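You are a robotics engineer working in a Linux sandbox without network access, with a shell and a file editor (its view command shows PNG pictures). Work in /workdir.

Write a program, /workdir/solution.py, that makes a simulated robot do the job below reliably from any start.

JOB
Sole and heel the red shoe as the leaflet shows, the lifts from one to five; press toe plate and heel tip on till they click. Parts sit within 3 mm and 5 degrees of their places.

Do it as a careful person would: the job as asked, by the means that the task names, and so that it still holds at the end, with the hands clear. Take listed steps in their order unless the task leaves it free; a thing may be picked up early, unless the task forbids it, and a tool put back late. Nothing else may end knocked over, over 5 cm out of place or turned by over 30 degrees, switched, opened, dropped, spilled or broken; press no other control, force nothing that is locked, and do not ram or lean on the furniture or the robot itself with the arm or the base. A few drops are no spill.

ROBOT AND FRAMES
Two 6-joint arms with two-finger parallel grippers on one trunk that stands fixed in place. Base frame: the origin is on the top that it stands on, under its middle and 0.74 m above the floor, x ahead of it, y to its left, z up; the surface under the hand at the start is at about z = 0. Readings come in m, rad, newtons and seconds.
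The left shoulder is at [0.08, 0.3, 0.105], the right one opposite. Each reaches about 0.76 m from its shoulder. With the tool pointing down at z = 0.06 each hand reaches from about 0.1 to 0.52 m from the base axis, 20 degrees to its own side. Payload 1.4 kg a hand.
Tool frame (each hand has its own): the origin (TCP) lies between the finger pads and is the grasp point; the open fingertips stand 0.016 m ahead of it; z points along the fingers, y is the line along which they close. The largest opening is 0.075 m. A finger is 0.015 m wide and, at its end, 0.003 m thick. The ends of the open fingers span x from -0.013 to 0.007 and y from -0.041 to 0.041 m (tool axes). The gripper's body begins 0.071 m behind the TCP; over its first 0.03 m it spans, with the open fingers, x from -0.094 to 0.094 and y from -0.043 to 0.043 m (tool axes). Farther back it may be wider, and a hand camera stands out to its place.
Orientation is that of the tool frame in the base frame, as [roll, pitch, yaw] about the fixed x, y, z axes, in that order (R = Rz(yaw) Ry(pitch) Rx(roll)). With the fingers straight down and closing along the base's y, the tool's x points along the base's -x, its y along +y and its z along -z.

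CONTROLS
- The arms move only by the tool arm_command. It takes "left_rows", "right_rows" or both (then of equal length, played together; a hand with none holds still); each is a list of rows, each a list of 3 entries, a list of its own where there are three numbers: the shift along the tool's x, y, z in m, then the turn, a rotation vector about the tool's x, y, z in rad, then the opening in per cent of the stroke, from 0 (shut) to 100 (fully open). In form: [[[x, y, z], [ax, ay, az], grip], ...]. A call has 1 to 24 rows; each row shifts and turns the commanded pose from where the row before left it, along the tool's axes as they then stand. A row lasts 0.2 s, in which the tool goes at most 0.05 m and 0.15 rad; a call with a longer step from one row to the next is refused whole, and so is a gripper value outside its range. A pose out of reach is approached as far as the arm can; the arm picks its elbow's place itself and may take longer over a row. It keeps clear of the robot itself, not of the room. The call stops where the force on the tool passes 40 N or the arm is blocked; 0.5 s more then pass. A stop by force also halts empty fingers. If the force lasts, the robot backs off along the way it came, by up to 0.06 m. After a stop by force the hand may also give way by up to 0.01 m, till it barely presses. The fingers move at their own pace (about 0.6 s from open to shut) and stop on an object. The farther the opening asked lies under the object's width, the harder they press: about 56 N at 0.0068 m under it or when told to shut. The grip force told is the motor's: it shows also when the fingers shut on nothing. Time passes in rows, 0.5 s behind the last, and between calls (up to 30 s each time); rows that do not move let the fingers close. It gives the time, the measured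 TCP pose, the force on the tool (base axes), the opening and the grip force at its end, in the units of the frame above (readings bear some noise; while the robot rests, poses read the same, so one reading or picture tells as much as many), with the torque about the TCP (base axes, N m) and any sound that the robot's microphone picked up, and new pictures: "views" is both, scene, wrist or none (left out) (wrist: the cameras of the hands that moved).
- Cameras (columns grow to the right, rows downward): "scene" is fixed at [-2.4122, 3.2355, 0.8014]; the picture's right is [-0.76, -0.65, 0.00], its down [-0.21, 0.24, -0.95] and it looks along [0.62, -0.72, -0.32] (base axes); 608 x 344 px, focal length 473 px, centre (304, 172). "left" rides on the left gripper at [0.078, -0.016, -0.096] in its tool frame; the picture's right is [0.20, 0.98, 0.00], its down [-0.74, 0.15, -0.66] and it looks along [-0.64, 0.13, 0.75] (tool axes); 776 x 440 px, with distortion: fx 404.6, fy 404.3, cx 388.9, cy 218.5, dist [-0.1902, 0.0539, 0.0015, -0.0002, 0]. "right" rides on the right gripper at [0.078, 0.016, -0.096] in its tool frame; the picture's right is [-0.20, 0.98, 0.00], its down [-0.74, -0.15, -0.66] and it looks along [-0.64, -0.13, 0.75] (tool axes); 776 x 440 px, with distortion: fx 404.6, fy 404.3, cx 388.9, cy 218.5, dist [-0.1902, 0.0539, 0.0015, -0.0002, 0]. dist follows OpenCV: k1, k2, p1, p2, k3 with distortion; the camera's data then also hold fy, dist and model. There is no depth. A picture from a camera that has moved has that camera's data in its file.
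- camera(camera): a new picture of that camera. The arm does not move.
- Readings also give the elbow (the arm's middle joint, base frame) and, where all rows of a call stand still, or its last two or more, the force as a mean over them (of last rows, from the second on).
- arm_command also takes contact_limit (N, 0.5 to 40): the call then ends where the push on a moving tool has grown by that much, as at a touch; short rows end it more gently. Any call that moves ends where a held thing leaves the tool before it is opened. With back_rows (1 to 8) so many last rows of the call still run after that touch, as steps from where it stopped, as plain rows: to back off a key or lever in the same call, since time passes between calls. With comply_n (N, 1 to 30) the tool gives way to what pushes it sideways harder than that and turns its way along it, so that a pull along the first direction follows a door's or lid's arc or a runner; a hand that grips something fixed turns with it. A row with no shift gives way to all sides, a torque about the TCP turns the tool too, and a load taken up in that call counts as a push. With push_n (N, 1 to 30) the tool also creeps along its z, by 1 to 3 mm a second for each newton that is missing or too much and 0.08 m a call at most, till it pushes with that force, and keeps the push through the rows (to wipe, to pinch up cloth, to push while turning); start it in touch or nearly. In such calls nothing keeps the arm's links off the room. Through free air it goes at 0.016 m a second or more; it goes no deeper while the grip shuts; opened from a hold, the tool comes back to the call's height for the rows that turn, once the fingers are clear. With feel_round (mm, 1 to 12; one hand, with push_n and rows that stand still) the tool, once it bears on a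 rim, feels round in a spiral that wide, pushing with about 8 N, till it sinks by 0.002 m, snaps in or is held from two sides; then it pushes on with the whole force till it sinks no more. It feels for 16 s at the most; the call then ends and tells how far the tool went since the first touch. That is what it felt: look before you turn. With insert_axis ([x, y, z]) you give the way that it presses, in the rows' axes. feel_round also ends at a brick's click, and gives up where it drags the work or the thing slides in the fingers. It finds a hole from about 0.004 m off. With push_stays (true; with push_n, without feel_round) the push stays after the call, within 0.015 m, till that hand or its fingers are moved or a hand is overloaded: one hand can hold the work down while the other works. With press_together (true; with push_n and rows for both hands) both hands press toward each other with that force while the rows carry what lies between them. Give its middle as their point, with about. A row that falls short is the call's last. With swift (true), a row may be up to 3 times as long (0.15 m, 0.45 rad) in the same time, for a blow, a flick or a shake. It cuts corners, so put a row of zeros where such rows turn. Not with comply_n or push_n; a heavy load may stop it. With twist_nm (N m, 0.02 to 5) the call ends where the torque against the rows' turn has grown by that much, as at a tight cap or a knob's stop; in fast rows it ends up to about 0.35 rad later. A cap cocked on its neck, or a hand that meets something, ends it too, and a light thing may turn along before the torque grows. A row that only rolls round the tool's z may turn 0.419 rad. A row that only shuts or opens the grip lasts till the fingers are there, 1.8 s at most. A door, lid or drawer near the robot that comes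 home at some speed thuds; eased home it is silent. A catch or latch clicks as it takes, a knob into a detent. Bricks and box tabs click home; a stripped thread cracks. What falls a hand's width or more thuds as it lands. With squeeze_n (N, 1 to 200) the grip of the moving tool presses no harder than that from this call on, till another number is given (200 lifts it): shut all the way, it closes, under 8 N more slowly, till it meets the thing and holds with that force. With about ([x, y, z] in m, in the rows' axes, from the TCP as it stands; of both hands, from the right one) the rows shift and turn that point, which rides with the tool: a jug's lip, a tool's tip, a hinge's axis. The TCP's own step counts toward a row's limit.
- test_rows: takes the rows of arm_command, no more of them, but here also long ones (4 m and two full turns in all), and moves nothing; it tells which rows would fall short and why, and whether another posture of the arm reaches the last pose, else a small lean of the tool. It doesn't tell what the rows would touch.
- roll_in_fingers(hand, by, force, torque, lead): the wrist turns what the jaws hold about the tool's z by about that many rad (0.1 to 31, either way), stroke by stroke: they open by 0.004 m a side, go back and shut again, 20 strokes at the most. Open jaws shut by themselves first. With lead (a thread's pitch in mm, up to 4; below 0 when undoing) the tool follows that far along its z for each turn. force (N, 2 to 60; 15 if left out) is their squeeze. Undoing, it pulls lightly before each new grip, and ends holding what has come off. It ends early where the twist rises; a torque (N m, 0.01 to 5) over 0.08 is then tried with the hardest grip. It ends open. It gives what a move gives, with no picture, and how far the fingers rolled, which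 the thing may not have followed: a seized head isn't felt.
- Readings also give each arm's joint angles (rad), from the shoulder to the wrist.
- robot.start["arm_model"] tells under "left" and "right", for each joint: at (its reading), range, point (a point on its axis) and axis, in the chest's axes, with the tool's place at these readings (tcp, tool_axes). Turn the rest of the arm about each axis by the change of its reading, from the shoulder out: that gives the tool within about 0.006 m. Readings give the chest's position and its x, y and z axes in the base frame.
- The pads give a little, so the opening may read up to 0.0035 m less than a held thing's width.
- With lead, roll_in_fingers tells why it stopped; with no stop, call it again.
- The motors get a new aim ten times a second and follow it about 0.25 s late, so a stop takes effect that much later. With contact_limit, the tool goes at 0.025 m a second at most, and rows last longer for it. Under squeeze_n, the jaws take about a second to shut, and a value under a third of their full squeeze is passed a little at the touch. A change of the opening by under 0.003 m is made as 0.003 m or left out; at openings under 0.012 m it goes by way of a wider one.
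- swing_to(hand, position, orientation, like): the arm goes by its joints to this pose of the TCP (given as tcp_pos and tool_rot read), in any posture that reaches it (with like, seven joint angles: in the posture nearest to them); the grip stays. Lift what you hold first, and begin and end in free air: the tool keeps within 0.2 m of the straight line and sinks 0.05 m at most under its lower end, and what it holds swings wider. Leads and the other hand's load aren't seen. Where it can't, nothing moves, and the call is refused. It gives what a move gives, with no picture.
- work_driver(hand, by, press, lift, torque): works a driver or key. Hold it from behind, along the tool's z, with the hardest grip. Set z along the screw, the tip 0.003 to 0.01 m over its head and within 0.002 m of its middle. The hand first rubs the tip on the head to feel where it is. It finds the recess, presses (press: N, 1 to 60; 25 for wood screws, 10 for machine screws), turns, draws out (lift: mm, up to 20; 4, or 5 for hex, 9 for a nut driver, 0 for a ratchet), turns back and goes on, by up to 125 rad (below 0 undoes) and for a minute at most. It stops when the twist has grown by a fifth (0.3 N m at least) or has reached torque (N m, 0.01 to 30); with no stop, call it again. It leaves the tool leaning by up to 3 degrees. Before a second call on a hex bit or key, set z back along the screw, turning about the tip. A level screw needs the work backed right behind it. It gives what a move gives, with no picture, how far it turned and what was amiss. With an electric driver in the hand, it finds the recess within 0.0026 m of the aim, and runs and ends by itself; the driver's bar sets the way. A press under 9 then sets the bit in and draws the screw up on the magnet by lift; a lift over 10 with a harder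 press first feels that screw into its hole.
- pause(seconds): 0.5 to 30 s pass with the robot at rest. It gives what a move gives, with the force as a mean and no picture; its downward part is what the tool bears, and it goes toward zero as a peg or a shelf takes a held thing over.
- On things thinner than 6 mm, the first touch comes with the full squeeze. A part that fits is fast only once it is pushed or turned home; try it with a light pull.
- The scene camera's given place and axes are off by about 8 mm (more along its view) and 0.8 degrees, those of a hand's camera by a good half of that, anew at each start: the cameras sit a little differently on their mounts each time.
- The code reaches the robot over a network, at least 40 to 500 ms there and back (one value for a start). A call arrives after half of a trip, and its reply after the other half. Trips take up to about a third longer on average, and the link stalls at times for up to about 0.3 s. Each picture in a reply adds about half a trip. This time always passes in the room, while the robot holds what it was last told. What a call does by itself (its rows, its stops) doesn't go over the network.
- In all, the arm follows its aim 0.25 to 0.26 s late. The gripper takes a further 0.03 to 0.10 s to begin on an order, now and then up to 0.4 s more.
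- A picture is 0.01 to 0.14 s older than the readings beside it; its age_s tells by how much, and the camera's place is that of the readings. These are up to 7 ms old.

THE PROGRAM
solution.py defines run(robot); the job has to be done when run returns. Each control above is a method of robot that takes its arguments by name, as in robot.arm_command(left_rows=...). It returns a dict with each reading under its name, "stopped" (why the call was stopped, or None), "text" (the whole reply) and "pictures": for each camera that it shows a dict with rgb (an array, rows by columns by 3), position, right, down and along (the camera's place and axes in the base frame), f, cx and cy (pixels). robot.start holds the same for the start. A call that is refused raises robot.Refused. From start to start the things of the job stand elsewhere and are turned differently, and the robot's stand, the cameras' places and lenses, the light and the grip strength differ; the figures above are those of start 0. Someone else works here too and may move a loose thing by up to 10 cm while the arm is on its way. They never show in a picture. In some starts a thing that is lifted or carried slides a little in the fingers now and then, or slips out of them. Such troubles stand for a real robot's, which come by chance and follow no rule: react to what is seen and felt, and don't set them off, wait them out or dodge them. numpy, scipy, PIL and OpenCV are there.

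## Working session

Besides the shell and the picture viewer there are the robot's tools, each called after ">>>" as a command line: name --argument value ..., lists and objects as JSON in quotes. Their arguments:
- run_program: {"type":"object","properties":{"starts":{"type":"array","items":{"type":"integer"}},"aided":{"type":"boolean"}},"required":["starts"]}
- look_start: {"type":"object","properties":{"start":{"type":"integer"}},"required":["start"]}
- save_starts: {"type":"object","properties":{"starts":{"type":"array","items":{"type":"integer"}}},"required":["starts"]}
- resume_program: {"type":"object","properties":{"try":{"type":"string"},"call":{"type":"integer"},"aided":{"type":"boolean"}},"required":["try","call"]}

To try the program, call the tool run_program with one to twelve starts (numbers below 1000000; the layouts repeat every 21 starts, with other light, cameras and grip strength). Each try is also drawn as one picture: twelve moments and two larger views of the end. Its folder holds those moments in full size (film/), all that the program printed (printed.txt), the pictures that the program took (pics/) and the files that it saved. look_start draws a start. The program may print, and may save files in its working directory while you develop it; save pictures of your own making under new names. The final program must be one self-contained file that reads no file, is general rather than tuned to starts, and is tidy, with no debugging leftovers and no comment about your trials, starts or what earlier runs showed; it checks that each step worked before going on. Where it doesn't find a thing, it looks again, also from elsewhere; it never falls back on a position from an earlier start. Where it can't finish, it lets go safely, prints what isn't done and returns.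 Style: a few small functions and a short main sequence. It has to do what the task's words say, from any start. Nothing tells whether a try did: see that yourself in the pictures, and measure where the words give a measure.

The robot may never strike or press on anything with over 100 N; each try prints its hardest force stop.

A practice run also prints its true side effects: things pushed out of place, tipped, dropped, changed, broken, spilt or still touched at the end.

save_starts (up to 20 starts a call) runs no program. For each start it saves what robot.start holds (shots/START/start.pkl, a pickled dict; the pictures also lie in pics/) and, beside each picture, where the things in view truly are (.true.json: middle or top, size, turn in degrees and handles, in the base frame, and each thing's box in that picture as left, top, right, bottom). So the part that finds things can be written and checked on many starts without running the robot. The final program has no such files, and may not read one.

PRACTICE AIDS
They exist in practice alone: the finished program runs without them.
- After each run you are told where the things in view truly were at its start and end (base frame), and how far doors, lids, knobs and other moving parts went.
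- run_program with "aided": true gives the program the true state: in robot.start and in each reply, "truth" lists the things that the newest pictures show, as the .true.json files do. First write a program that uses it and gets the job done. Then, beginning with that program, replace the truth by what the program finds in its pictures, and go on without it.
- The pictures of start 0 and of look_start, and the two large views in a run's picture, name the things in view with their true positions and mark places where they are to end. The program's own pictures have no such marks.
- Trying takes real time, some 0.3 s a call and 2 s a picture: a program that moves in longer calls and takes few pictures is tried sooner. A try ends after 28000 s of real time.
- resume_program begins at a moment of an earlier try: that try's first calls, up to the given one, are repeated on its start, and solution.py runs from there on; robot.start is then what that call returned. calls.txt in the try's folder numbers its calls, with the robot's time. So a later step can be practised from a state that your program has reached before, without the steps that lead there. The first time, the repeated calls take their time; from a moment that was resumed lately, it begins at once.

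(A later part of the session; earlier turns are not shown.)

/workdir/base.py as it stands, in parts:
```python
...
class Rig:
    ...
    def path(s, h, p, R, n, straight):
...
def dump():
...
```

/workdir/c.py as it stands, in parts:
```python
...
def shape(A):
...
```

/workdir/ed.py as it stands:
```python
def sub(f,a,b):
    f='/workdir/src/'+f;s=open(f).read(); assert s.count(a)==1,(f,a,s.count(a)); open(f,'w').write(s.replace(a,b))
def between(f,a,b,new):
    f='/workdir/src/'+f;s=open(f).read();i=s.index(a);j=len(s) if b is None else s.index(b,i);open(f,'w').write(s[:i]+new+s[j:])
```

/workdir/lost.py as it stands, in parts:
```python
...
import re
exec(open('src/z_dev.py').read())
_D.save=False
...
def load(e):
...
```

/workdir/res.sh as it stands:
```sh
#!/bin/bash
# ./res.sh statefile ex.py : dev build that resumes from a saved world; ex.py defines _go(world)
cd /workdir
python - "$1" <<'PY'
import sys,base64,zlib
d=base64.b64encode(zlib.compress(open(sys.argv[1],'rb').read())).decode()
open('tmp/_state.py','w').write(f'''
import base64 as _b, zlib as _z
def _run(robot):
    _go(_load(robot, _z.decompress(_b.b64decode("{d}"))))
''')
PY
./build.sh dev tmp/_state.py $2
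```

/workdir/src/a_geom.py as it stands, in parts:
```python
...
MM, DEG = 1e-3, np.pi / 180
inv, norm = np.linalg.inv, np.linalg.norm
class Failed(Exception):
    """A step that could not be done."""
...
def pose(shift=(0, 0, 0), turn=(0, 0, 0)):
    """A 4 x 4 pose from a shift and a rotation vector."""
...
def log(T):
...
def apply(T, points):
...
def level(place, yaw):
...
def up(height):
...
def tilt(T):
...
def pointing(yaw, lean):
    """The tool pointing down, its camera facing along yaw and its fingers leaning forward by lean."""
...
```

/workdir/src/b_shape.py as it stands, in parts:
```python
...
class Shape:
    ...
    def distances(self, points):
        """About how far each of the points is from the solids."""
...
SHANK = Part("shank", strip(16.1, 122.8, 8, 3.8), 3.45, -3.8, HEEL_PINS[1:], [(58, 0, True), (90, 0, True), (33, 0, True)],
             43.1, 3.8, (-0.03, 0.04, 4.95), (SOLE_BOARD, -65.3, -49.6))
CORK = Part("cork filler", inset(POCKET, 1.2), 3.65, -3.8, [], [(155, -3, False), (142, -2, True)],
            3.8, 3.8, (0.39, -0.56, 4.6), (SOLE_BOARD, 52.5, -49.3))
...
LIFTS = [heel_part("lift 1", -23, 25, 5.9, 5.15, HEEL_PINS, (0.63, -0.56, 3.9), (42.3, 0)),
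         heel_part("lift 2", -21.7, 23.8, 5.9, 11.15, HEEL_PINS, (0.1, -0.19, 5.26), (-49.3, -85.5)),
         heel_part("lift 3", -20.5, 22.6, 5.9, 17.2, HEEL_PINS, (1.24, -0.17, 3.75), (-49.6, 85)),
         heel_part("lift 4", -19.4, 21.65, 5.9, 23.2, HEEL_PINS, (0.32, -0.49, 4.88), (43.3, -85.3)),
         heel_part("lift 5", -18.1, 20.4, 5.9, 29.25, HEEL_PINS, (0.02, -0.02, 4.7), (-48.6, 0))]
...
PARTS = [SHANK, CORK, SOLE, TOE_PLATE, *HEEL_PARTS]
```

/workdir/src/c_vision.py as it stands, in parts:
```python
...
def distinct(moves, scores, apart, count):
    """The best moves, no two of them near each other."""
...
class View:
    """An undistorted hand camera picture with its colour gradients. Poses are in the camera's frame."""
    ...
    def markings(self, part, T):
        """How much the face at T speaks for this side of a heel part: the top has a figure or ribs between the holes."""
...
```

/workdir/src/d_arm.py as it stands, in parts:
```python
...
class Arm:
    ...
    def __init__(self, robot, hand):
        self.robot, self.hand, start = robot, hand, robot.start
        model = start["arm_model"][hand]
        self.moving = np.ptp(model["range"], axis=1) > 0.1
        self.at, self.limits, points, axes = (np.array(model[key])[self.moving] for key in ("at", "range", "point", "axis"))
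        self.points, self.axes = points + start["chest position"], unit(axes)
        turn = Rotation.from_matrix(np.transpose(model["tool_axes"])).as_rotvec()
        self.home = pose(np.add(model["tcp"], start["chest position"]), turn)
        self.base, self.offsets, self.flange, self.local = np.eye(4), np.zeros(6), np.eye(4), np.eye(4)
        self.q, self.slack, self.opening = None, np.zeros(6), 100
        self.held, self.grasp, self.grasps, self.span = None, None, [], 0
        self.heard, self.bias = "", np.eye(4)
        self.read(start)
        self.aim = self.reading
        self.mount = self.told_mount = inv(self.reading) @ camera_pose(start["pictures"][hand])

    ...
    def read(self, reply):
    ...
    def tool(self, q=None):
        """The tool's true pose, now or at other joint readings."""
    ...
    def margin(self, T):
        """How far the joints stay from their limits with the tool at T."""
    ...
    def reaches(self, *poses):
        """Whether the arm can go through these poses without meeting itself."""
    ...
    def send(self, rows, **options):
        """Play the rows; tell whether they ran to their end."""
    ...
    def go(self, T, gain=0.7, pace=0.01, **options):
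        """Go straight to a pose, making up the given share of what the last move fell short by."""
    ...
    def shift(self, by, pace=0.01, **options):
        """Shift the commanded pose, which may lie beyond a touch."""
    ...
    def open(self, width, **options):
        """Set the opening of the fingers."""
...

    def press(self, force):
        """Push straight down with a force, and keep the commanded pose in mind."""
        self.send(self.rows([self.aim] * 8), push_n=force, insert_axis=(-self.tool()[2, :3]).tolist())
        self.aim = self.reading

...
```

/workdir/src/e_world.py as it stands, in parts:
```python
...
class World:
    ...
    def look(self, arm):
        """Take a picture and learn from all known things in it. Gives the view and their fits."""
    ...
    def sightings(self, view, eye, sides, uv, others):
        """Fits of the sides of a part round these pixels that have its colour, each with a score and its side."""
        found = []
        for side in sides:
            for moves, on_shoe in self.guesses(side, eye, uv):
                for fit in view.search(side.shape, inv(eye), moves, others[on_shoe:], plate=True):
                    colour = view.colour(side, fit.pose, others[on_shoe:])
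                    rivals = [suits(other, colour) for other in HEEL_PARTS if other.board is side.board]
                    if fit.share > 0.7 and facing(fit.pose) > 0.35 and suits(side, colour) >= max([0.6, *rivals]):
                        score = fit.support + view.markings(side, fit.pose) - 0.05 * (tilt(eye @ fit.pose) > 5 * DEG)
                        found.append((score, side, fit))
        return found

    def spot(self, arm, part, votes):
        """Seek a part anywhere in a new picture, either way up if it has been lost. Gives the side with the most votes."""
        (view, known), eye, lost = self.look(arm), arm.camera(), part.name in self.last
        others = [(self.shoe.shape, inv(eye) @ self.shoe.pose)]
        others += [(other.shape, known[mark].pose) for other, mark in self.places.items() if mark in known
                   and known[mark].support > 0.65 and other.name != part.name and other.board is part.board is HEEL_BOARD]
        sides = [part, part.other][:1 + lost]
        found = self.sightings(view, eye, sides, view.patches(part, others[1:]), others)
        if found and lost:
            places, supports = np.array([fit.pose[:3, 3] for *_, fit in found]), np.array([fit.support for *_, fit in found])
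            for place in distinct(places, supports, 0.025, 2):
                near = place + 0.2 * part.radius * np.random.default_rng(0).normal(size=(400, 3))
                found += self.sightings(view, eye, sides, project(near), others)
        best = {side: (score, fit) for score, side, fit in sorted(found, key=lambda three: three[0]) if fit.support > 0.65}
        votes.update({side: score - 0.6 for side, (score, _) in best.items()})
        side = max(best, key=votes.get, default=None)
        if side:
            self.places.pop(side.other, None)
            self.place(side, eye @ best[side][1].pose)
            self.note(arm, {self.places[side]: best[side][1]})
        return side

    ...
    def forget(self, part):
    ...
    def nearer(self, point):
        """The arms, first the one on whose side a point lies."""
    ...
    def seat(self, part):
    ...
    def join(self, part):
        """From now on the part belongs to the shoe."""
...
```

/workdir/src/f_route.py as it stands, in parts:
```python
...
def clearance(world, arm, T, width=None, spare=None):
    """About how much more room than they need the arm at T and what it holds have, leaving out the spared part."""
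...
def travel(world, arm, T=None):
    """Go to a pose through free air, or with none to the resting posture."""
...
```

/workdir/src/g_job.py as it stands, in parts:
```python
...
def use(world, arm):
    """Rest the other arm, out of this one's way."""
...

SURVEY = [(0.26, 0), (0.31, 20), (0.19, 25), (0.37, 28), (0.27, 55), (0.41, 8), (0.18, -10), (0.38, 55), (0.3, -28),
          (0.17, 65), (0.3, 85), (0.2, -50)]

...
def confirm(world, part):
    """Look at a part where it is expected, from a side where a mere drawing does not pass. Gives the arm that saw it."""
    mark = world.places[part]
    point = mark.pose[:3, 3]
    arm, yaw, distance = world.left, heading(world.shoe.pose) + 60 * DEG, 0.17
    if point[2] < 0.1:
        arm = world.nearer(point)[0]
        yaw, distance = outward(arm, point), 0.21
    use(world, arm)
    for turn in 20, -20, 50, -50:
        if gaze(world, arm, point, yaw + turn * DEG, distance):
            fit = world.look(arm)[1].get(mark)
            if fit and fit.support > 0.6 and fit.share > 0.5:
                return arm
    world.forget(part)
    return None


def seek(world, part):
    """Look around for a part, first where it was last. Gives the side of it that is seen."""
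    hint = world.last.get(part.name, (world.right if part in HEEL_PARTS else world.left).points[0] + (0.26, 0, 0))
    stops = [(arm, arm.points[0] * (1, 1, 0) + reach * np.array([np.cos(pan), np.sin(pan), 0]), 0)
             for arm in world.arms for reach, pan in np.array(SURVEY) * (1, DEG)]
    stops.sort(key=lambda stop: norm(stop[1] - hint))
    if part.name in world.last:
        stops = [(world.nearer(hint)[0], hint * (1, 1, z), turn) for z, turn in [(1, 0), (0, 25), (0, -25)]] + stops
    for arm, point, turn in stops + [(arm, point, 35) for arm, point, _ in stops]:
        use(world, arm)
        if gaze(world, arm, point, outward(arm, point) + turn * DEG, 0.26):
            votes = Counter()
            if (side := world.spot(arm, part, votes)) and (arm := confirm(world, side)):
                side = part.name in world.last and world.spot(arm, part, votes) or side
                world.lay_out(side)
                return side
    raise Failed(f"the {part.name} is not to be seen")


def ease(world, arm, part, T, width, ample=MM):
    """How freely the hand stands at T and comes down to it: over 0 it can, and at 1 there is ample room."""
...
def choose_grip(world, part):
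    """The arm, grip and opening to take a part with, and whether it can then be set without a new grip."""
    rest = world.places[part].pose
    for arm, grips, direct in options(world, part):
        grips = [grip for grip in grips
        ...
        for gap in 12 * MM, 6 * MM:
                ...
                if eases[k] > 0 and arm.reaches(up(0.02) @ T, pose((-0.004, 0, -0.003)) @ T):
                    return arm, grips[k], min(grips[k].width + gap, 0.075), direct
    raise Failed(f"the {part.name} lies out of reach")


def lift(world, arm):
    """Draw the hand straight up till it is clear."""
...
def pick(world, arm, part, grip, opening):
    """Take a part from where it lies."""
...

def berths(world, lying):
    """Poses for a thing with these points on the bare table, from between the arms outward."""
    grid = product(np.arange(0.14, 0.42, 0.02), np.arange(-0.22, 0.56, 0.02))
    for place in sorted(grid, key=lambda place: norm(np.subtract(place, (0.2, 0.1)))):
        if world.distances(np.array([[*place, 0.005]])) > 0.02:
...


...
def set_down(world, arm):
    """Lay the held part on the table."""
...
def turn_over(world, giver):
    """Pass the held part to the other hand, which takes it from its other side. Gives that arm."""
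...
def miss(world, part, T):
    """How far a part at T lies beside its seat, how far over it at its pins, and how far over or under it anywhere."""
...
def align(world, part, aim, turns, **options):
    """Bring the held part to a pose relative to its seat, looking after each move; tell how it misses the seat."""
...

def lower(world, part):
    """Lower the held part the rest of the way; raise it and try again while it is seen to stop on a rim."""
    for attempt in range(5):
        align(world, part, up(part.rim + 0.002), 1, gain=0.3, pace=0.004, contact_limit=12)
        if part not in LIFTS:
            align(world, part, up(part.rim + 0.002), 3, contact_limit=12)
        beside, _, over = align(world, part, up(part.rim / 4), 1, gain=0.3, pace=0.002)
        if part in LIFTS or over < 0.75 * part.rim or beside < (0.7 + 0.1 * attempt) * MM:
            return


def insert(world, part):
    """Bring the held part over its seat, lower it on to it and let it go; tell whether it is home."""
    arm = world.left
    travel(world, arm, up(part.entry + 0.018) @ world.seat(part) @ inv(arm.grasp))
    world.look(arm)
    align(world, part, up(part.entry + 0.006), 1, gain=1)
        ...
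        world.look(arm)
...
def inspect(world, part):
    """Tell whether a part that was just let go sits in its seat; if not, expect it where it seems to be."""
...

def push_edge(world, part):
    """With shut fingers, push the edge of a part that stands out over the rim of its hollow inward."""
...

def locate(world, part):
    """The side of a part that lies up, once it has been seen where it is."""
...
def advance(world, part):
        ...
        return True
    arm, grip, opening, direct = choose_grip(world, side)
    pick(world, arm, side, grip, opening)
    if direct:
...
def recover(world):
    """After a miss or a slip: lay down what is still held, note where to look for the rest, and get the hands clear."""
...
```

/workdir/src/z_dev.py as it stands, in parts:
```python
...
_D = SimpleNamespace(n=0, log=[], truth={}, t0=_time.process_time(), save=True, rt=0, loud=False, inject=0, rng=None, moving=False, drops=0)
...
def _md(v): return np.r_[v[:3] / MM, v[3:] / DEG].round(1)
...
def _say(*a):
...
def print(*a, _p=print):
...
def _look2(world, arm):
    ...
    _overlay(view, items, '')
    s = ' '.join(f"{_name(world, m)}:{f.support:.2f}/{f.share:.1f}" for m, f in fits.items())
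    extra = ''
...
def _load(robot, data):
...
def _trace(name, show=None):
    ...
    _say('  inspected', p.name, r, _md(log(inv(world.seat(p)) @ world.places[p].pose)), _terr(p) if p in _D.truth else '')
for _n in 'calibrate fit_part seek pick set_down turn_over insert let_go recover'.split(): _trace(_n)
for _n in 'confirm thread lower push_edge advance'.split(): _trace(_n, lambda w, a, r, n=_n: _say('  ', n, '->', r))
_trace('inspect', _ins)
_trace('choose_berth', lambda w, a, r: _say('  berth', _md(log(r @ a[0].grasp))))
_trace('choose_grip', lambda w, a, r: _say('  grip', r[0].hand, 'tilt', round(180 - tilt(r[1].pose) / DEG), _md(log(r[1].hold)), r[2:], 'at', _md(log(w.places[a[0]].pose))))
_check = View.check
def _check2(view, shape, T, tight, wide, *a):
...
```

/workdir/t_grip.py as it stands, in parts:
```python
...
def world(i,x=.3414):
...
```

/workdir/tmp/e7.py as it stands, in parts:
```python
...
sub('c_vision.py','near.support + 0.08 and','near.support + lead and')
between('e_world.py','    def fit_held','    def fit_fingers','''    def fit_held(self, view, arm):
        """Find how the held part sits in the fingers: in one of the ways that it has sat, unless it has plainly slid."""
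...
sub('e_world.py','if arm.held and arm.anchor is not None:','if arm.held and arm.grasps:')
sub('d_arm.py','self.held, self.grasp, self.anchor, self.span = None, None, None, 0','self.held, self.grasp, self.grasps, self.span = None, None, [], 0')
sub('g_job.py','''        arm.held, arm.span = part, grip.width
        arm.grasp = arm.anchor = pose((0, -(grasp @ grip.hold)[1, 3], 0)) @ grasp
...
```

```bash
cd /workdir; cat /tmp/bash_jobs.1000/59efe96cce66/stdout; cat > t_stat2.py <<'E'
import numpy as np
np.set_printoptions(precision=2,suppress=True,linewidth=200)
S=np.r_[np.load('tmp/stat0.npy'),np.load('tmp/stat1.npy')]
# i n part side d tilt t sc support weakest share vis facing suits
keys=sorted({(a,b) for a,b in S[:,:2]});T=[];F=[]
for k in keys:
    R=S[(S[:,0]==k[0])&(S[:,1]==k[1])]
    t=R[R[:,4]<.02];f=R[R[:,4]>.03]
    if len(t): T.append(t[t[:,7].argmax()])
    if len(f): F.extend(f[f[:,8]>.6])
T,F=np.array(T),np.array(F)
print(len(keys),len(T),len(F))
for n,j in zip('support weakest share vis facing suits'.split(),range(8,14)):
    print(n,'true',np.percentile(T[:,j],[0,2,5,10,25,50,90]),'false',np.percentile(F[:,j],[10,50,75,90,98,100]))
print(T[np.argsort(T[:,9])[:14]]);print()
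G=F[(F[:,8]>.62)&(F[:,11]>.75)];print(G[np.argsort(-G[:,9])[:25]])
print('wrong side',[(int(r[0]),int(r[1])) for r in T if (r[3]<0)!=(r[6]>90) and r[6]!=90 and r[8]>.62])
E
python t_stat2.py
```

```text
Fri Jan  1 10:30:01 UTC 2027
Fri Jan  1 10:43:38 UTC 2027
179 126 351
support true [0.29 0.46 0.65 0.75 0.83 0.92 0.95] false [0.61 0.66 0.7  0.74 0.78 0.83]
weakest true [0.08 0.23 0.44 0.59 0.73 0.85 0.93] false [0.08 0.23 0.39 0.53 0.61 0.72]
share true [0.72 0.76 0.8  0.96 1.   1.23 1.3 ] false [0.82 1.06 1.13 1.23 1.44 1.54]
vis true [0.33 0.52 0.64 0.77 1.   1.   1.  ] false [0.52 0.62 0.81 1.   1.   1.  ]
facing true [0.52 0.56 0.64 0.72 0.77 0.85 0.91] false [0.53 0.7  0.89 0.96 0.99 1.  ]
suits true [0.61 0.79 0.9  0.94 0.99 1.   1.  ] false [0.78 0.97 0.99 0.99 1.   1.  ]
[[  45.    206.      0.     -1.      0.02   29.28   14.      0.5     0.55    0.08    0.79    0.33    0.74    1.  ]
 [  36.    708.      5.     -1.      0.01    3.72   90.      0.55    0.35    0.18    1.23    1.      0.85    0.99]
 [  18.   1050.      0.     -1.      0.02   21.31   90.      0.24    0.29    0.23    1.41    1.      0.81    0.61]
 [  41.    200.      3.      1.      0.01    1.72  146.      0.45    0.45    0.24    1.04    0.64    0.83    0.99]
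 [  18.   1048.      0.      1.      0.02   87.59   90.      0.73    0.78    0.34    1.13    0.62    0.56    0.75]
 [  20.   1293.      2.      1.      0.01    9.09    9.      0.5     0.55    0.43    1.34    0.98    0.52    1.  ]
 [   6.    481.      0.     -1.      0.01   83.85   25.      0.43    0.48    0.43    0.95    0.67    0.71    1.  ]
 [   9.     71.      3.      1.      0.01    2.44    0.      0.62    0.62    0.47    1.38    1.      0.81    0.96]
 [   4.    368.      6.     -1.      0.      0.83  180.      1.05    0.85    0.55    1.27    1.      0.86    0.99]
 [  32.    274.      3.     -1.      0.01    4.11    0.      0.76    0.76    0.56    1.23    1.      0.71    0.98]
 [  42.    334.      3.      1.      0.01    0.53    0.      0.74    0.74    0.58    1.3     1.      0.81    0.94]
 [  35.    483.      0.      1.      0.01   21.55   25.      0.77    0.82    0.59    1.29    0.57    0.78    0.94]
 [  33.    306.      3.     -1.      0.02    1.16  180.      0.77    0.77    0.59    1.13    1.      0.75    0.99]
 [  42.    335.      3.      1.      0.01    0.77    0.      0.72    0.72    0.59    1.3     1.      0.81    0.96]]

[[  29.     79.      1.      1.      0.25    0.5   180.      0.68    0.68    0.59    1.42    1.      0.6     0.78]
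 [  29.     79.      1.     -1.      0.26    5.4   180.      0.61    0.66    0.59    1.44    1.      0.68    0.78]
 [  29.     79.      1.      1.      0.25    0.97  180.      0.68    0.68    0.59    1.42    1.      0.59    0.78]
 [  29.     79.      1.      1.      0.25    0.27  180.      0.68    0.68    0.59    1.42    1.      0.6     0.78]
 [  29.     79.      1.     -1.      0.26    5.75  180.      0.6     0.65    0.58    1.44    1.      0.68    0.78]
 [  29.     79.      1.     -1.      0.26    4.6   180.      0.67    0.67    0.58    1.44    1.      0.67    0.78]
 [  29.     79.      1.     -1.      0.26    3.96  180.      0.66    0.66    0.57    1.44    1.      0.66    0.78]
 [   7.    652.      9.      1.      0.04   76.07    0.      0.76    0.67    0.54    1.      1.      0.71    0.95]
 [   7.    652.      9.     -1.      0.04   76.07    0.      0.48    0.67    0.54    1.      1.      0.71    0.95]
 [   7.    649.      9.     -1.      0.04   75.5     0.      0.56    0.76    0.53    0.96    1.      0.71    0.83]
 [   7.    649.      9.      1.      0.04   75.5     0.      0.87    0.76    0.53    0.96    1.      0.71    0.83]
 [   7.    649.      9.     -1.      0.05   77.03    0.      0.53    0.73    0.53    1.      1.      0.69    0.8 ]
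 [   7.    649.      9.      1.      0.05   77.03    0.      0.83    0.73    0.53    1.      1.      0.69    0.8 ]
 [   7.    649.      9.     -1.      0.04   74.5     0.      0.52    0.72    0.53    1.      1.      0.72    0.85]
 [   7.    649.      9.      1.      0.04   74.5     0.      0.82    0.72    0.53    1.      1.      0.72    0.85]
 [  35.    495.      0.      1.      0.33   18.61   25.      0.6     0.65    0.52    1.      1.      0.9     0.7 ]
 [   7.    652.      9.     -1.      0.03   74.4     0.      0.45    0.64    0.5     1.      1.      0.73    0.98]
 [   7.    652.      9.      1.      0.03   74.4     0.      0.74    0.64    0.5     1.      1.      0.73    0.98]
 [  35.    495.      0.      1.      0.33   18.09   25.      0.6     0.65    0.5     1.      1.      0.93    0.69]
 [  26.    435.      1.      1.      0.16    1.19    0.      0.62    0.62    0.5     1.54    1.      0.5     0.85]
 [  35.    491.      0.      1.      0.34   13.84   25.      0.6     0.65    0.49    1.06    1.      0.65    0.95]
 [  26.    435.      1.      1.      0.16    1.52    0.      0.63    0.63    0.49    1.54    1.      0.49    0.84]
 [  18.   1052.      0.     -1.      0.39   31.83   90.      0.57    0.62    0.48    1.24    0.76    0.86    0.72]
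 [  35.    479.      0.      1.      0.03   26.61   25.      0.65    0.7     0.47    1.24    0.76    0.84    0.97]
 [  18.   1066.      0.      1.      0.32   36.61   90.      0.66    0.71    0.47    1.39    1.      0.85    0.63]]
wrong side [(32, 274)]
```

```bash
cd /workdir; cat > tmp/e1.py <<'E'
import sys;sys.path.insert(0,'/workdir')
from ed import *
sub('e_world.py','''                        score = fit.support + view.markings(side, fit.pose) - 0.05 * (tilt(eye @ fit.pose) > 5 * DEG)
                        found.append((score, side, fit))
''','''                        doubtful = 0.05 * (tilt(eye @ fit.pose) > 5 * DEG) - view.markings(side, fit.pose)
                        found.append(((fit.support + fit.weakest) / 2 - doubtful, side, fit))
''')
sub('e_world.py','''            places, supports = np.array([fit.pose[:3, 3] for *_, fit in found]), np.array([fit.support for *_, fit in found])
            for place in distinct(places, supports, 0.025, 2):
''','''            places = np.array([fit.pose[:3, 3] for *_, fit in found])
            for place in distinct(places, np.array([fit.support + fit.weakest for *_, fit in found]), 0.025, 2):
''')
sub('e_world.py','''        best = {side: (score, fit) for score, side, fit in sorted(found, key=lambda three: three[0]) if fit.support > 0.65}
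        votes.update({side: score - 0.6 for side, (score, _) in best.items()})
''','''        found.sort(key=lambda three: three[0])
        best = {side: (score, fit) for score, side, fit in found if fit.support > 0.62 and fit.weakest > 0.45}
        votes.update({side: score - 0.5 for side, (score, _) in best.items()})
''')
sub('g_job.py','''fit.support > 0.6 and fit.share > 0.5:
                return arm''','''fit.support > 0.6 and fit.weakest > 0.3 and fit.share > 0.5:
                return arm''')
sub('d_arm.py','''        self.points, self.axes = points''','''        self.limits[0] = -1.45, 1.45
        self.points, self.axes = points''')
sub('g_job.py','(0.3, 85)','(0.3, 76)')
sub('g_job.py','''    stops.sort(key=lambda stop: norm(stop[1] - hint))
    if part.name in world.last:
        stops = [(world.nearer(hint)[0], hint * (1, 1, z), turn) for z, turn in [(1, 0), (0, 25), (0, -25)]] + stops
''','''    if part.name in world.last:
        stops += [(world.left, apply(world.shoe.pose, np.array([along, 0, 0.03])), 0) for along in (0.03, 0.15)]
        stops += [(world.nearer(hint)[0], hint * (1, 1, 0), turn) for turn in (25, -25)]
    stops.sort(key=lambda stop: norm((stop[1] - hint)[:2]))
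''')
between('g_job.py','def lower(world','def insert(world','''def lower(world, part):
    """Lower the held part the rest of the way, anew while it is seen to stop on a rim; then take the load off the hand."""
    for attempt in range(3):
        hover = up(part.rim + (2 + attempt) * MM)
        align(world, part, hover, 1, gain=0.3, pace=0.004, contact_limit=12)
        if part not in LIFTS:
            align(world, part, hover, 3, contact_limit=12)
        beside, _, over = align(world, part, up(part.rim / 4), 1, gain=0.3, pace=0.002)
        if part in LIFTS or over < 0.75 * part.rim or beside < (0.7 + 0.15 * attempt) * MM:
            break
    for _ in range(4):
        if world.left.force[2] > 8:
            world.left.shift((0, 0, MM))


''')
between('g_job.py','def push_edge(world','def locate(world','''def sweep(world, part, hold):
    """Close the fingers gently over the hollow, so that a part which hangs on its rim drops in."""
    arm, rim = world.left, up(part.rim) @ world.seat(part)
    grips = [part.grip(lean * DEG, 0, hold, turn) for lean, turn in product((15, -15, 25, -25), (0, np.pi))]
    grip = max(grips, key=lambda grip: ease(world, arm, part, rim @ grip.pose, grip.width + 12 * MM))
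    del world.places[part]
    travel(world, arm, up(0.025) @ rim @ grip.pose)
    arm.open(grip.width + 12 * MM)
    for height in 0.008, 0.002, 0, 0:
        world.look(arm)
        arm.go(up(height) @ rim @ grip.pose, pace=0.003, contact_limit=8)
    arm.open(grip.width - 5 * MM, squeeze_n=10)
    arm.open(grip.width + 8 * MM)
    lift(world, arm)
    arm.open(0.075)


def nudge(world, part):
    """Work a part that lies askew on the rim of its hollow into it; tell whether it is home."""
    for hold in (1, 0) if part in (SHANK, CORK) else ():
        beside, _, over = miss(world, part, world.places[part].pose)
        if beside > 5 * MM or over > 7 * MM:
            break
        sweep(world, part, hold)
        if inspect(world, part):
            return True
    return False


''')
sub('z_dev.py','confirm thread lower push_edge advance','confirm thread lower sweep advance')
sub('z_dev.py',"{f.support:.2f}/{f.share:.1f}\" for m, f in fits.items())","{f.support:.2f}/{f.weakest:.1f}/{f.share:.1f}\" for m, f in fits.items())")
E
python tmp/e1.py; ls runs/030_start59/state*; cat > ex12.py <<'E'

def _go(world):
    _D.loud=True;_D.world=world;r=world.left.robot
    for a in world.arms: a.read(r.start);a.aim=a.reading;a.held=None;a.opening=100
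    world.left.open(.075)
    print(inspect(world,SHANK));print(nudge(world,SHANK))
E
./res.sh runs/030_start59/state_49_insert.pkl ex12.py; sed -n 124,128p runs/030_start59/calls.txt | cut -c1-80
```

```text
runs/030_start59/state_30_fit_part.pkl
runs/030_start59/state_36_pick.pkl
runs/030_start59/state_49_insert.pkl
1735 lines
124 118.1 s arm_command
125 119.3 s arm_command
126 120.7 s arm_command
127 120.7 s camera
128 122.3 s arm_command
```

>>> resume_program --try "030_start59" --call 126 --aided true

```text
start 59: the program ran to its end; ended at 143 s after 18 calls; force stops 0; side effects: none; picture: runs/031_start59/film.png
truly, at the start (base frame, m): shank middle [0.293, 0.446, 0.039], turned -112.0 degrees; leather sole middle [0.374, 0.357, 0.04], turned -112.0 degrees; heel lift middle [0.395, -0.086, 0.023], turned -84.0 degrees; rubber heel tip middle [0.404, -0.18, 0.023], turned -84.0 degrees; parts board middle [0.32, 0.379, 0.027], turned -112.0 degrees; parts board middle [0.315, -0.144, 0.01], turned -84.0 degrees; leaflet middle [0.606, 0.208, 0.133], turned -88.0 degrees
truly, at the end (base frame, m): shank middle [0.341, 0.138, 0.134], turned -90.0 degrees; leather sole middle [0.374, 0.357, 0.04], turned -112.0 degrees; heel lift middle [0.319, -0.185, 0.023], turned -84.0 degrees; heel lift middle [0.226, -0.103, 0.023], turned -84.0 degrees; heel lift middle [0.395, -0.086, 0.023], turned -84.0 degrees; heel lift middle [0.235, -0.196, 0.023], turned -84.0 degrees; heel lift middle [0.31, -0.096, 0.023], turned -84.0 degrees; rubber heel tip middle [0.404, -0.18, 0.023], turned -84.0 degrees; parts board middle [0.315, -0.144, 0.01], turned -84.0 degrees; leaflet middle [0.606, 0.208, 0.133], turned -88.0 degrees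; parts board middle [0.32, 0.379, 0.027], turned -112.0 degrees
[1 122s] inspect shank
[2 122s]     check 0.77/0.9 True [-0.6  0.9  0.6  8.2  1.   2.6]
[2 122s]   inspected shank False [-0.6  0.9  0.6  8.2  1.   2.6] [-0.3 -0.4  2.4] yaw 5 tilt 14
False
[2 122s] sweep shank 
[6 131s]   look l shoe:0.78/0.7/0.7 lift2:0.85/0.7/1.3 loc [0.1 0.1 0. ] F [1.5 0.  1.3] 
[8 133s]   look l shoe:0.74/0.6/0.6 lift2:0.88/0.8/1.3 loc [ 0.  -0.   0.1] F [ 3.2 -1.   1.7] 
[10 134s]   look l shoe:0.74/0.6/0.7 lift2:0.88/0.8/1.3 loc [-0.2 -0.1  0.1] F [ 2.7 -1.6  1.1] 
[12 135s]   look l shoe:0.74/0.6/0.7 lift2:0.89/0.8/1.3 loc [-0.2  0.1  0.2] F [ 4.1 -2.3  1.6] 
[17 143s]    sweep -> None
[17 143s] inspect shank
[18 143s]     check 0.97/0.6 False [ 0.  -0.1  0.  -0.  -0.   0.3]
[18 143s]   inspected shank True [ 0.  -0.1  0.  -0.  -0.   0.3] [-0.3 -0.4  0.4] yaw 0 tilt 0
True
cpu 2
```

```bash
cd /workdir; cat > t_dead.py <<'E'
from lost import *
f,k=sys.argv[1],int(sys.argv[2]);w=_load(R(),open(f,'rb').read());p=PARTS[k];rng=np.random.default_rng(0)
for a in w.arms: a.held=None;a.limits[0]=-1.45,1.45;a.robot=R()
print(w.shoe.pose[:3,3],p.name);w.places.pop(p,None);_say=lambda *a:None
ys=np.arange(.5,-.27,-.025);print('     ',''.join('|' if abs(y*10-round(y*10))<1e-6 else ' ' for y in ys),' y=.5 .. -.25')
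dead=[]
for x in np.arange(.43,.07,-.025):
    s=''
    for y in ys:
        c='#'
        for z,_ in product((0,.008,.012),range(4)):
            T=level((x,y,z),rng.uniform(0,7))@p.lying;P=apply(T,np.r_[p.shape.points[::3],np.zeros((1,3))])
            if w.distances(P).min()>-1e-4+.0 and (z==0 or w.distances(np.array([[x,y,z-.002]]))<0):
                w.places[p]=SimpleNamespace(pose=T,shape=p.shape)
                try:
                    a,g,o,d=choose_grip(w,p);c='.' if d else a.hand[0]
                    if norm(g.hold-p.holds[0][0])>0: c=c.upper()
                except Failed: c='X';dead.append(T)
                del w.places[p];break
        s+=c
    print(f'{x:.3f}',s,flush=True)
pickle.dump(dead,open(f'tmp/dead_{k}.pkl','wb'))
E
export OMP_NUM_THREADS=1; ls runs/030_start39/state*fit_part*; (timeout 560 python t_dead.py $(ls runs/030_start39/state*fit_part* | sort -t_ -k3 -n | sed -n 4p) 3 > tmp/l0.txt 2>&1 &); timeout 560 python t_dead.py $(ls runs/030_start39/state*fit_part* | sort -t_ -k3 -n | sed -n 7p) 6 > tmp/l1.txt 2>&1; sleep 5; cat tmp/l0.txt tmp/l1.txt
```

```text
runs/030_start39/state_141_fit_part.pkl
runs/030_start39/state_179_fit_part.pkl
runs/030_start39/state_243_fit_part.pkl
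runs/030_start39/state_327_fit_part.pkl
runs/030_start39/state_403_fit_part.pkl
runs/030_start39/state_486_fit_part.pkl
runs/030_start39/state_48_fit_part.pkl
runs/030_start39/state_560_fit_part.pkl
runs/030_start39/state_629_fit_part.pkl
runs/030_start39/state_99_fit_part.pkl
Traceback (most recent call last):
  File "/workdir/t_dead.py", line 2, in <module>
    f,k=sys.argv[1],int(sys.argv[2]);w=_load(R(),open(f,'rb').read());p=PARTS[k];rng=np.random.default_rng(0)
                                       ^^^^^
NameError: name '_load' is not defined. Did you mean: 'load'?
Traceback (most recent call last):
  File "/workdir/t_dead.py", line 2, in <module>
    f,k=sys.argv[1],int(sys.argv[2]);w=_load(R(),open(f,'rb').read());p=PARTS[k];rng=np.random.default_rng(0)
                                       ^^^^^
NameError: name '_load' is not defined. Did you mean: 'load'?
```

```bash
cd /workdir; sed -i '1s/.*/exec(open("lost.py").read().split("if __name__")[0])/' t_dead.py; export OMP_NUM_THREADS=1; (timeout 560 python t_dead.py runs/030_start39/state_179_fit_part.pkl 3 > tmp/l0.txt 2>&1 &); timeout 560 python t_dead.py runs/030_start39/state_403_fit_part.pkl 6 > tmp/l1.txt 2>&1; sleep 5; cat tmp/l0.txt tmp/l1.txt
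```

```text
[0.34 0.22 0.12] toe plate
      |   |   |   |   |   |   |   |    y=.5 .. -.25
0.430 #########LLXLLXXXXrrRrrrrrrrrrr
0.405 ##########X#XXXXXXXXXrrrXrXRrrr
0.380 ##########X#XXXXXXXXXXrrrXXXrrr
0.355 ############XXXXXXXXXXrrrXXRrrr
0.330 ############XXXXXXXXXRrrrrRrrrr
0.305 ############XXXXXXXXXXrrrrrrrrr
0.280 ###########XXXXXXXXXXXrrrrrrrrr
[0.34 0.21 0.12] lift 3
      |   |   |   |   |   |   |   |    y=.5 .. -.25
0.430 ####.l####l#XXXXXXXXr########Rr
0.405 ####.l####X#XX#XXXXX#########rr
0.380 l###L.####X#######XX#########rr
0.355 #Ll...L.XXX#######XX#########rr
0.330 ##...#L#XXX#######XXX########rr
0.305 ###..#############XXXXrrRrr#rrr
0.280 ################XXXXRXrrrrrrrrr
0.255 #####.L#L##llXXXXLXXrrrrrrrrrrr
0.230 ######..ll#Ll.lll.rrrrrrrrrrrrr
0.205 .L...X#####.lL..l.rrrrrrrrrrrrr
0.180 ...lll.XL.LlLlll.lrrrrrrrrrrrrr
0.155 ...l.LXXXXXlLl.l..rrrrrrrrrrrrX
0.130 ..l.LXX##X#Xl.l.l.RrrrrrrrrrRXX
0.105 lL.l#########llllLRrRrrrrrrr###
0.080 llLX#########lLLl.LrRR#rRrrX###
```

```bash
cd /workdir; for d in runs/0[0-2]*_start* runs/030_*; do case $d in runs/029*) continue;; esac; [ -f $d/log.txt ] || continue; grep -q INJECT $d/log.txt && continue; n=$(grep -c "\] pick " $d/log.txt); grep -n "left the tool\|slipped\|FOUND" $d/log.txt | grep -v "^[0-9]*:\[[0-9][0-9] .*FOUND" | sed "s|^|$(basename $d) picks $n |" | cut -c1-190; done | head -60
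```

```text
016_start2 picks 9 113:[191 263s]    !! stopped in row 7 (left hand): the held thing left the tool; the commanded p ['heard: thud']
016_start2 picks 9 115:>>>> a part slipped from the fingers
016_start2 picks 9 135:>>>> a part slipped from the fingers
016_start2 picks 9 162:>>>> a part slipped from the fingers
016_start2 picks 9 189:>>>> a part slipped from the fingers
016_start2 picks 9 216:>>>> a part slipped from the fingers
016_start2 picks 9 243:>>>> a part slipped from the fingers
019_start2 picks 13 72:[100 138s]    !! stopped in row 21 (left hand): the held thing left the tool; the commanded  ['heard: thud']
019_start2 picks 13 73:>>>> The cork filler slipped from the fingers.
020_start2 picks 9 88:[126 174s]    !! stopped in row 4 (left hand): the held thing left the tool; the commanded p []
020_start2 picks 9 89:>>>> The cork filler slipped from the fingers.
020_start7 picks 8 272:[344 545s]    !! stopped in row 16 (left hand): the held thing left the tool; the commanded  ['heard: thud']
020_start7 picks 8 273:>>>> The toe plate slipped from the fingers.
022_start1 picks 18 172:[234 284s]    !! stopped in row 6 (left hand): the held thing left the tool; the commanded p ['heard: thud']
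022_start1 picks 18 173:>>>> The toe plate slipped from the fingers.
022_start25 picks 7 241:[198 205s]    !! stopped in row 24 (left hand): the held thing left the tool; the commanded  ['head pan, tilt: [0.562, 1.086]', 'heard: thud']
022_start25 picks 7 242:>>>> The toe plate slipped from the fingers.
022_start25 picks 7 470:[391 416s]    !! stopped in row 5 (left hand): the held thing left the tool; the commanded p ['head pan, tilt: [0.562, 1.086]', 'heard: thud']
022_start25 picks 7 471:>>>> The toe plate slipped from the fingers.
023_start26 picks 2 39:[67 419s]    !! stopped in row 10 (left hand): the held thing left the tool; the commanded  ['heard: thud']
024_start26 picks 11 220:[301 805s]    !! stopped in row 14 (left hand): the held thing left the tool; the commanded  ['heard: thud']
024_start26 picks 11 221:>>>> The toe plate slipped from the fingers.
025_start26 picks 9 12:[42 414s]    !! stopped in row 13 (left hand): the held thing left the tool; the commanded  ['heard: thud']
025_start26 picks 9 13:>>>> The toe plate slipped from the fingers. after 13
025_start26 picks 9 34:[71 448s]    !! stopped in row 8 (left hand): the held thing left the tool; the commanded p ['heard: thud']
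025_start26 picks 9 35:>>>> The toe plate slipped from the fingers. after 0
025_start26 picks 9 55:[102 508s]    !! stopped in row 5 (left hand): the held thing left the tool; the commanded p ['heard: thud']
025_start26 picks 9 56:>>>> The toe plate slipped from the fingers. after 3
025_start26 picks 9 77:[128 547s]    !! stopped in row 4 (left hand): the held thing left the tool; the commanded p []
025_start26 picks 9 78:>>>> The toe plate slipped from the fingers. after 0
025_start26 picks 9 96:[159 615s]    !! stopped in row 23 (left hand): the held thing left the tool; the commanded  ['heard: thud']
025_start26 picks 9 97:>>>> The toe plate slipped from the fingers. after 4
025_start26 picks 9 174:[340 1076s]    !! stopped in row 5 (left hand): the held thing left the tool; the commanded p []
025_start26 picks 9 175:>>>> The toe plate slipped from the fingers. after 17
026_start26 picks 4 39:[76 468s]    !! stopped in row 6 (left hand): the held thing left the tool; the commanded p ['heard: thud']
026_start26 picks 4 40:>>>> The lift 1 slipped from the fingers. after 14
026_start26 picks 4 97:[200 774s]    !! stopped in row 24 (left hand): the held thing left the tool; the commanded  ['heard: thud']
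026_start26 picks 4 98:>>>> The lift 1 slipped from the fingers. after 9
028_start25 picks 14 393:[623 985s]    !! stopped in row 1 (left hand): the held thing left the tool; the commanded p []
028_start25 picks 14 394:>>>> The sole slipped from the fingers.
030_start39 picks 18 198:[261 305s]   FOUND lift 1 1 [ 453.2 -164.5   23.5   -0.    -0.3 -103.9] truth [0.448, -0.169, 0.023] 0
030_start53 picks 19 203:[309 320s]   FOUND toe plate 1 [200.   98.7   2.3  -0.1   0.  159.9] truth [0.204, 0.102, 0.002] 0
030_start53 picks 19 219:[325 347s]   FOUND toe plate 1 [133.9 178.    7.2  -0.2   0.1 154.2] truth [0.141, 0.179, 0.002] 0
030_start53 picks 19 508:[696 765s]   FOUND lift 5 1 [ 245.2  -95.9   22.4   -0.    -0.  -101.7] truth [0.251, -0.092, 0.023] 0
030_start57 picks 4 148:[192 246s]    !! stopped in row 6 (left hand): the held thing left the tool; the commanded p []
030_start57 picks 4 149:>>>> The toe plate slipped from the fingers.
030_start58 picks 19 214:[335 420s]   FOUND toe plate 1 [196.8 101.4   3.    0.1  -0.  160.6] truth [0.198, 0.1, 0.002] 0
030_start58 picks 19 228:[346 441s]   FOUND toe plate 1 [118.7  92.9  -0.8  -0.1   0.  172. ] truth [0.118, 0.093, 0.002] 0
030_start58 picks 19 583:>>>> The heel tip slipped from the fingers.
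030_start58 picks 19 594:[822 1099s]   FOUND heel tip 1 [ 200.9   98.3   -0.7   -0.1   -0.  -120.6] truth [0.2, 0.099, 0.003] 0
```

```bash
cd /workdir; cat > tmp/e1.py <<'E'
import sys;sys.path.insert(0,'/workdir')
from ed import *
sub('g_job.py','''def berths(world, lying):''','''def drags(world, part):
    """Shifts that take a part toward the open table or off what it leans on, and meet nothing; the best first."""
    T = world.places[part].pose
    outline = apply(up(0.003) @ T, part.shape.points[::4])
    tight = min(world.distances(outline, part).min(), 0) - MM
    shifts = [length * level((0, 0, 0), yaw * DEG)[:3, 0] for length, yaw in product((0.06, 0.03), range(0, 360, 20))]
    shifts = [shift for shift in shifts
              if world.distances(np.vstack([outline + t * shift for t in np.arange(1, 7) / 6]), part).min() > tight]
    return sorted(shifts, key=lambda shift: norm((T[:3, 3] + shift)[:2] - OPEN_TABLE) - shift @ T[:3, 2])[:12]


def touches(world, part):
    """Poses, leaning this way and that, in which shut fingertips rest on top of a part."""
    T, rng = world.places[part].pose, np.random.default_rng(len(world.shots))
    inner, tips = apply(T @ up(-part.thick / 2), part.face), np.array(list(product((7, -3.8), (-2.8, 2.8), [16]))) * MM
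    for _ in range(2500):
        column = np.average(rng.choice(inner, 2), 0, rng.random(2)) + np.outer(np.arange(-20, 60), (0, 0, MM))
        within = column[part.shape.distances(apply(inv(T), column)) < 0]
        if len(within):
            turn = pointing(rng.uniform(-np.pi, np.pi), 58 * DEG * rng.random() ** 0.6) @ level((0, 0, 0), rng.uniform(0, 6.3))
            yield pose(within[-1]) @ turn @ pose(-tips[apply(turn, tips)[:, 2].argmin()])


def choose_stroke(world, part):
    """The arm, the pose of its fingertips on the part and the shift for dragging it."""
    def fits(T):
        return arm.margin(T) > 0.07 and clearance(world, arm, up(0.004) @ T, 0, part) > 0.002

    shifts, stroke = drags(world, part), None
    for T, arm in product(touches(world, part), world.arms):
        if not shifts:
            break
        if fits(T) and fits(T @ up(-0.025)) and fits(T @ up(-0.05)):
            for k, shift in enumerate(shifts):
                way = [pose(shift / 2) @ T, pose(shift) @ T, pose(shift) @ T @ up(-0.04)]
                if all(map(fits, way)) and arm.reaches(T @ up(-0.05), T, *way):
                    shifts, stroke = shifts[:k], (arm, T, shift)
                    break
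    if stroke is None:
        raise Failed(f"the {part.name} lies out of reach")
    return stroke


def rake(world, part):
    """Drag a part that cannot be gripped where it lies, pressing on it lightly with shut fingertips."""
    (arm, T, shift), mark = choose_stroke(world, part), world.places[part]
    touch = inv(mark.pose) @ T
    use(world, arm)
    arm.open(0, squeeze_n=10)
    travel(world, arm, up(0.008) @ T @ up(-0.05))
    for back in 0.025, 0.005, 0:
        world.look(arm)
        arm.go(up(0.006) @ mark.pose @ touch @ up(-back), contact_limit=12)
    arm.shift((0, 0, -0.012), pace=0.002, contact_limit=4)
    arm.press(5, shift)
    arm.go(up(0.008) @ arm.tool(), gain=0)
    arm.go(arm.tool() @ up(-0.04), gain=0)
    world.forget(part)
    world.last[part.name] = mark.pose[:3, 3] + shift
    travel(world, arm)
    arm.open(0.075)


def berths(world, lying):''')
sub('g_job.py','np.subtract(place, (0.2, 0.1))','np.subtract(place, OPEN_TABLE)')
sub('g_job.py','SURVEY = [','OPEN_TABLE = (0.2, 0.1)\nSURVEY = [')
sub('g_job.py','''                    return arm, grips[k], min(grips[k].width + gap, 0.075), direct
    raise Failed(f"the {part.name} lies out of reach")''','''                    return arm, grips[k], min(grips[k].width + gap, 0.075), direct
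    return None''')
sub('g_job.py','''    arm, grip, opening, direct = choose_grip(world, side)
''','''    choice = choose_grip(world, side)
    if not choice:
        rake(world, side)
        return False
    arm, grip, opening, direct = choice
''')
sub('d_arm.py','''    def press(self, force):
        """Push straight down with a force, and keep the commanded pose in mind."""
        self.send(self.rows([self.aim] * 8), push_n=force, insert_axis=(-self.tool()[2, :3]).tolist())
''','''    def press(self, force, along=(0, 0, 0)):
        """Push straight down with a force, standing still or going along a shift."""
        turn, count = self.tool()[:3, :3], 7 + int(norm(along) / 0.004)
        rows = [[(along @ turn / count).tolist(), [0, 0, 0], self.opening]] * count
        self.send(rows, push_n=force, insert_axis=(-turn[2]).tolist())
''')
sub('z_dev.py',"lambda w, a, r: _say('  grip', r[0].hand,","lambda w, a, r: _say('  NO GRIP', _md(log(w.places[a[0]].pose))) if not r else _say('  grip', r[0].hand,")
sub('z_dev.py',"_check = View.check","_trace('choose_stroke', lambda w, a, r: _say('  stroke', r[0].hand, 'tilt', round(180 - tilt(r[1]) / DEG), r[1][:3, 3], r[2]))\n_check = View.check")
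sub('z_dev.py',"let_go recover'","let_go recover rake'")
E
python tmp/e1.py; cat > t_dead2.py <<'E'
exec(open("lost.py").read().split("if __name__")[0])
f,k=sys.argv[1],int(sys.argv[2]);w=_load(R(),open(f,'rb').read());p=PARTS[k];rng=np.random.default_rng(0)
for a in w.arms: a.held=None;a.limits[0]=-1.45,1.45;a.robot=R()
w.places.pop(p,None);_say=lambda *a:None
D=pickle.load(open('tmp/dead_6.pkl','rb'))
for T in D[int(sys.argv[3])::4]:
    w.places[p]=SimpleNamespace(pose=T,shape=p.shape);t0=time.time()
    try: a,P,s=choose_stroke(w,p);o=f'{a.hand} tilt {180-tilt(P)/DEG:.0f} {s}'
    except Failed: o=f'NONE drags {len(drags(w,p))}'
    print(T[:3,3].round(3),o,f'{time.time()-t0:.0f}s',flush=True)
E
export OMP_NUM_THREADS=1; timeout 560 python t_dead2.py runs/030_start39/state_403_fit_part.pkl 6 0 > tmp/l0.txt 2>&1 & timeout 560 python t_dead2.py runs/030_start39/state_403_fit_part.pkl 6 2 > tmp/l1.txt 2>&1; wait; sort -r tmp/l0.txt tmp/l1.txt
```

```text
[0.41 0.25 0.01] left tilt 21 [-0.01 -0.06  0.  ] 20s
[0.38 0.25 0.01] left tilt 43 [-0.06 -0.02  0.  ] 16s
[0.35 0.28 0.01] left tilt 18 [-0.02 -0.02  0.  ] 1s
[0.33 0.3  0.01] left tilt 32 [ 0.01 -0.06  0.  ] 2s
[0.33 0.25 0.01] left tilt 37 [-0.05 -0.04  0.  ] 0s
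[ 0.43  0.2  -0.  ] left tilt 16 [-0.01 -0.06  0.  ] 0s
[ 0.43  0.15 -0.  ] left tilt 10 [-0.02 -0.03  0.  ] 7s
[ 0.43  0.1  -0.  ] right tilt 33 [-0.03 -0.05  0.  ] 0s
[ 0.43  0.05 -0.  ] right tilt 44 [-0.06  0.    0.  ] 8s
[ 0.41  0.17 -0.  ] NONE drags 12 19s
[ 0.41  0.1  -0.  ] left tilt 26 [0.01 0.03 0.  ] 0s
[ 0.41  0.05 -0.  ] right tilt 55 [-0.06  0.    0.  ] 3s
[ 0.38  0.03 -0.  ] left tilt 50 [-0.06  0.02  0.  ] 1s
[ 0.35  0.05 -0.  ] left tilt 50 [-0.06  0.    0.  ] 3s
[ 0.33  0.03 -0.  ] right tilt 41 [-0.06  0.02  0.  ] 0s
[ 0.3 -0.  -0. ] left tilt 41 [-0.05  0.04  0.  ] 0s
[ 0.3   0.05 -0.  ] left tilt 27 [-0.06  0.02  0.  ] 1s
[ 0.28 -0.03 -0.  ] left tilt 41 [-0.03  0.05  0.  ] 0s
[ 0.28  0.1  -0.  ] left tilt 29 [-0.06  0.    0.  ] 0s
[ 0.28  0.05 -0.  ] left tilt 41 [-0.05  0.04  0.  ] 0s
[ 0.26  0.15 -0.  ] left tilt 29 [-0.05 -0.04  0.  ] 0s
[ 0.26  0.1  -0.  ] left tilt 41 [-0.06  0.    0.  ] 0s
[ 0.26  0.03 -0.  ] left tilt 41 [-0.03  0.05  0.  ] 1s
[ 0.18  0.33 -0.  ] left tilt 24 [ 0.01 -0.06  0.  ] 0s
[ 0.15 -0.25 -0.  ] right tilt 24 [0.01 0.06 0.  ] 0s
[ 0.15  0.33 -0.  ] right tilt 44 [ 0.01 -0.06  0.  ] 1s
[ 0.15  0.28 -0.  ] right tilt 33 [ 0.01 -0.06  0.  ] 1s
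[ 0.13 -0.25 -0.  ] right tilt 24 [0.01 0.06 0.  ] 0s
[ 0.13  0.35 -0.  ] left tilt 24 [ 0.03 -0.05  0.  ] 0s
[ 0.13  0.23 -0.  ] left tilt 41 [ 0.03 -0.05  0.  ] 1s
[ 0.08 -0.17 -0.  ] right tilt 24 [0.03 0.05 0.  ] 0s
```

```bash
cd /workdir; cat > tmp/e1.py <<'E'
import sys;sys.path.insert(0,'/workdir')
from ed import *
sub('g_job.py','''    shifts, stroke = drags(world, part), None
    for T, arm in product(touches(world, part), world.arms):
        if not shifts:
            break
        if fits(T) and fits(T @ up(-0.025)) and fits(T @ up(-0.05)):
''','''    shifts, stroke = drags(world, part), None
    for T, arm in product(touches(world, part), world.arms):
        if shifts and norm(T[:3, 3] - arm.points[0]) < 0.57 and fits(T) and fits(T @ up(-0.025)) and fits(T @ up(-0.05)):
''')
E
python tmp/e1.py; cat > ex13.py <<'E'

def _go(world):
    _D.loud=True;_D.world=world;r=world.left.robot
    for a in world.arms: a.read(r.start);a.aim=a.reading;a.limits[0]=-1.45,1.45
    part=PARTS[_K]
    for k in range(6):
        try:
            side=locate(world,part);print('AT',side.side,_md(log(world.places[side].pose)),_D.truth.get(part,{}).get('centre'),_D.truth.get(part,{}).get('tilt'))
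            c=choose_grip(world,side)
            if not c: rake(world,side);continue
            pick(world,c[0],side,*c[1:3]);set_down(world,c[0] if side is part else turn_over(world,c[0]));print('DONE');break
        except Missed as e: print(e);recover(world)
E
cat > res13.sh <<'E'
#!/bin/bash
cd /workdir; (cat ex13.py; echo "_K=$2") > tmp/ex.py; ./res.sh $1 tmp/ex.py
E
chmod +x res13.sh; ./res13.sh runs/029_start32/state_193_grip.pkl 3
```

```text
1811 lines
```

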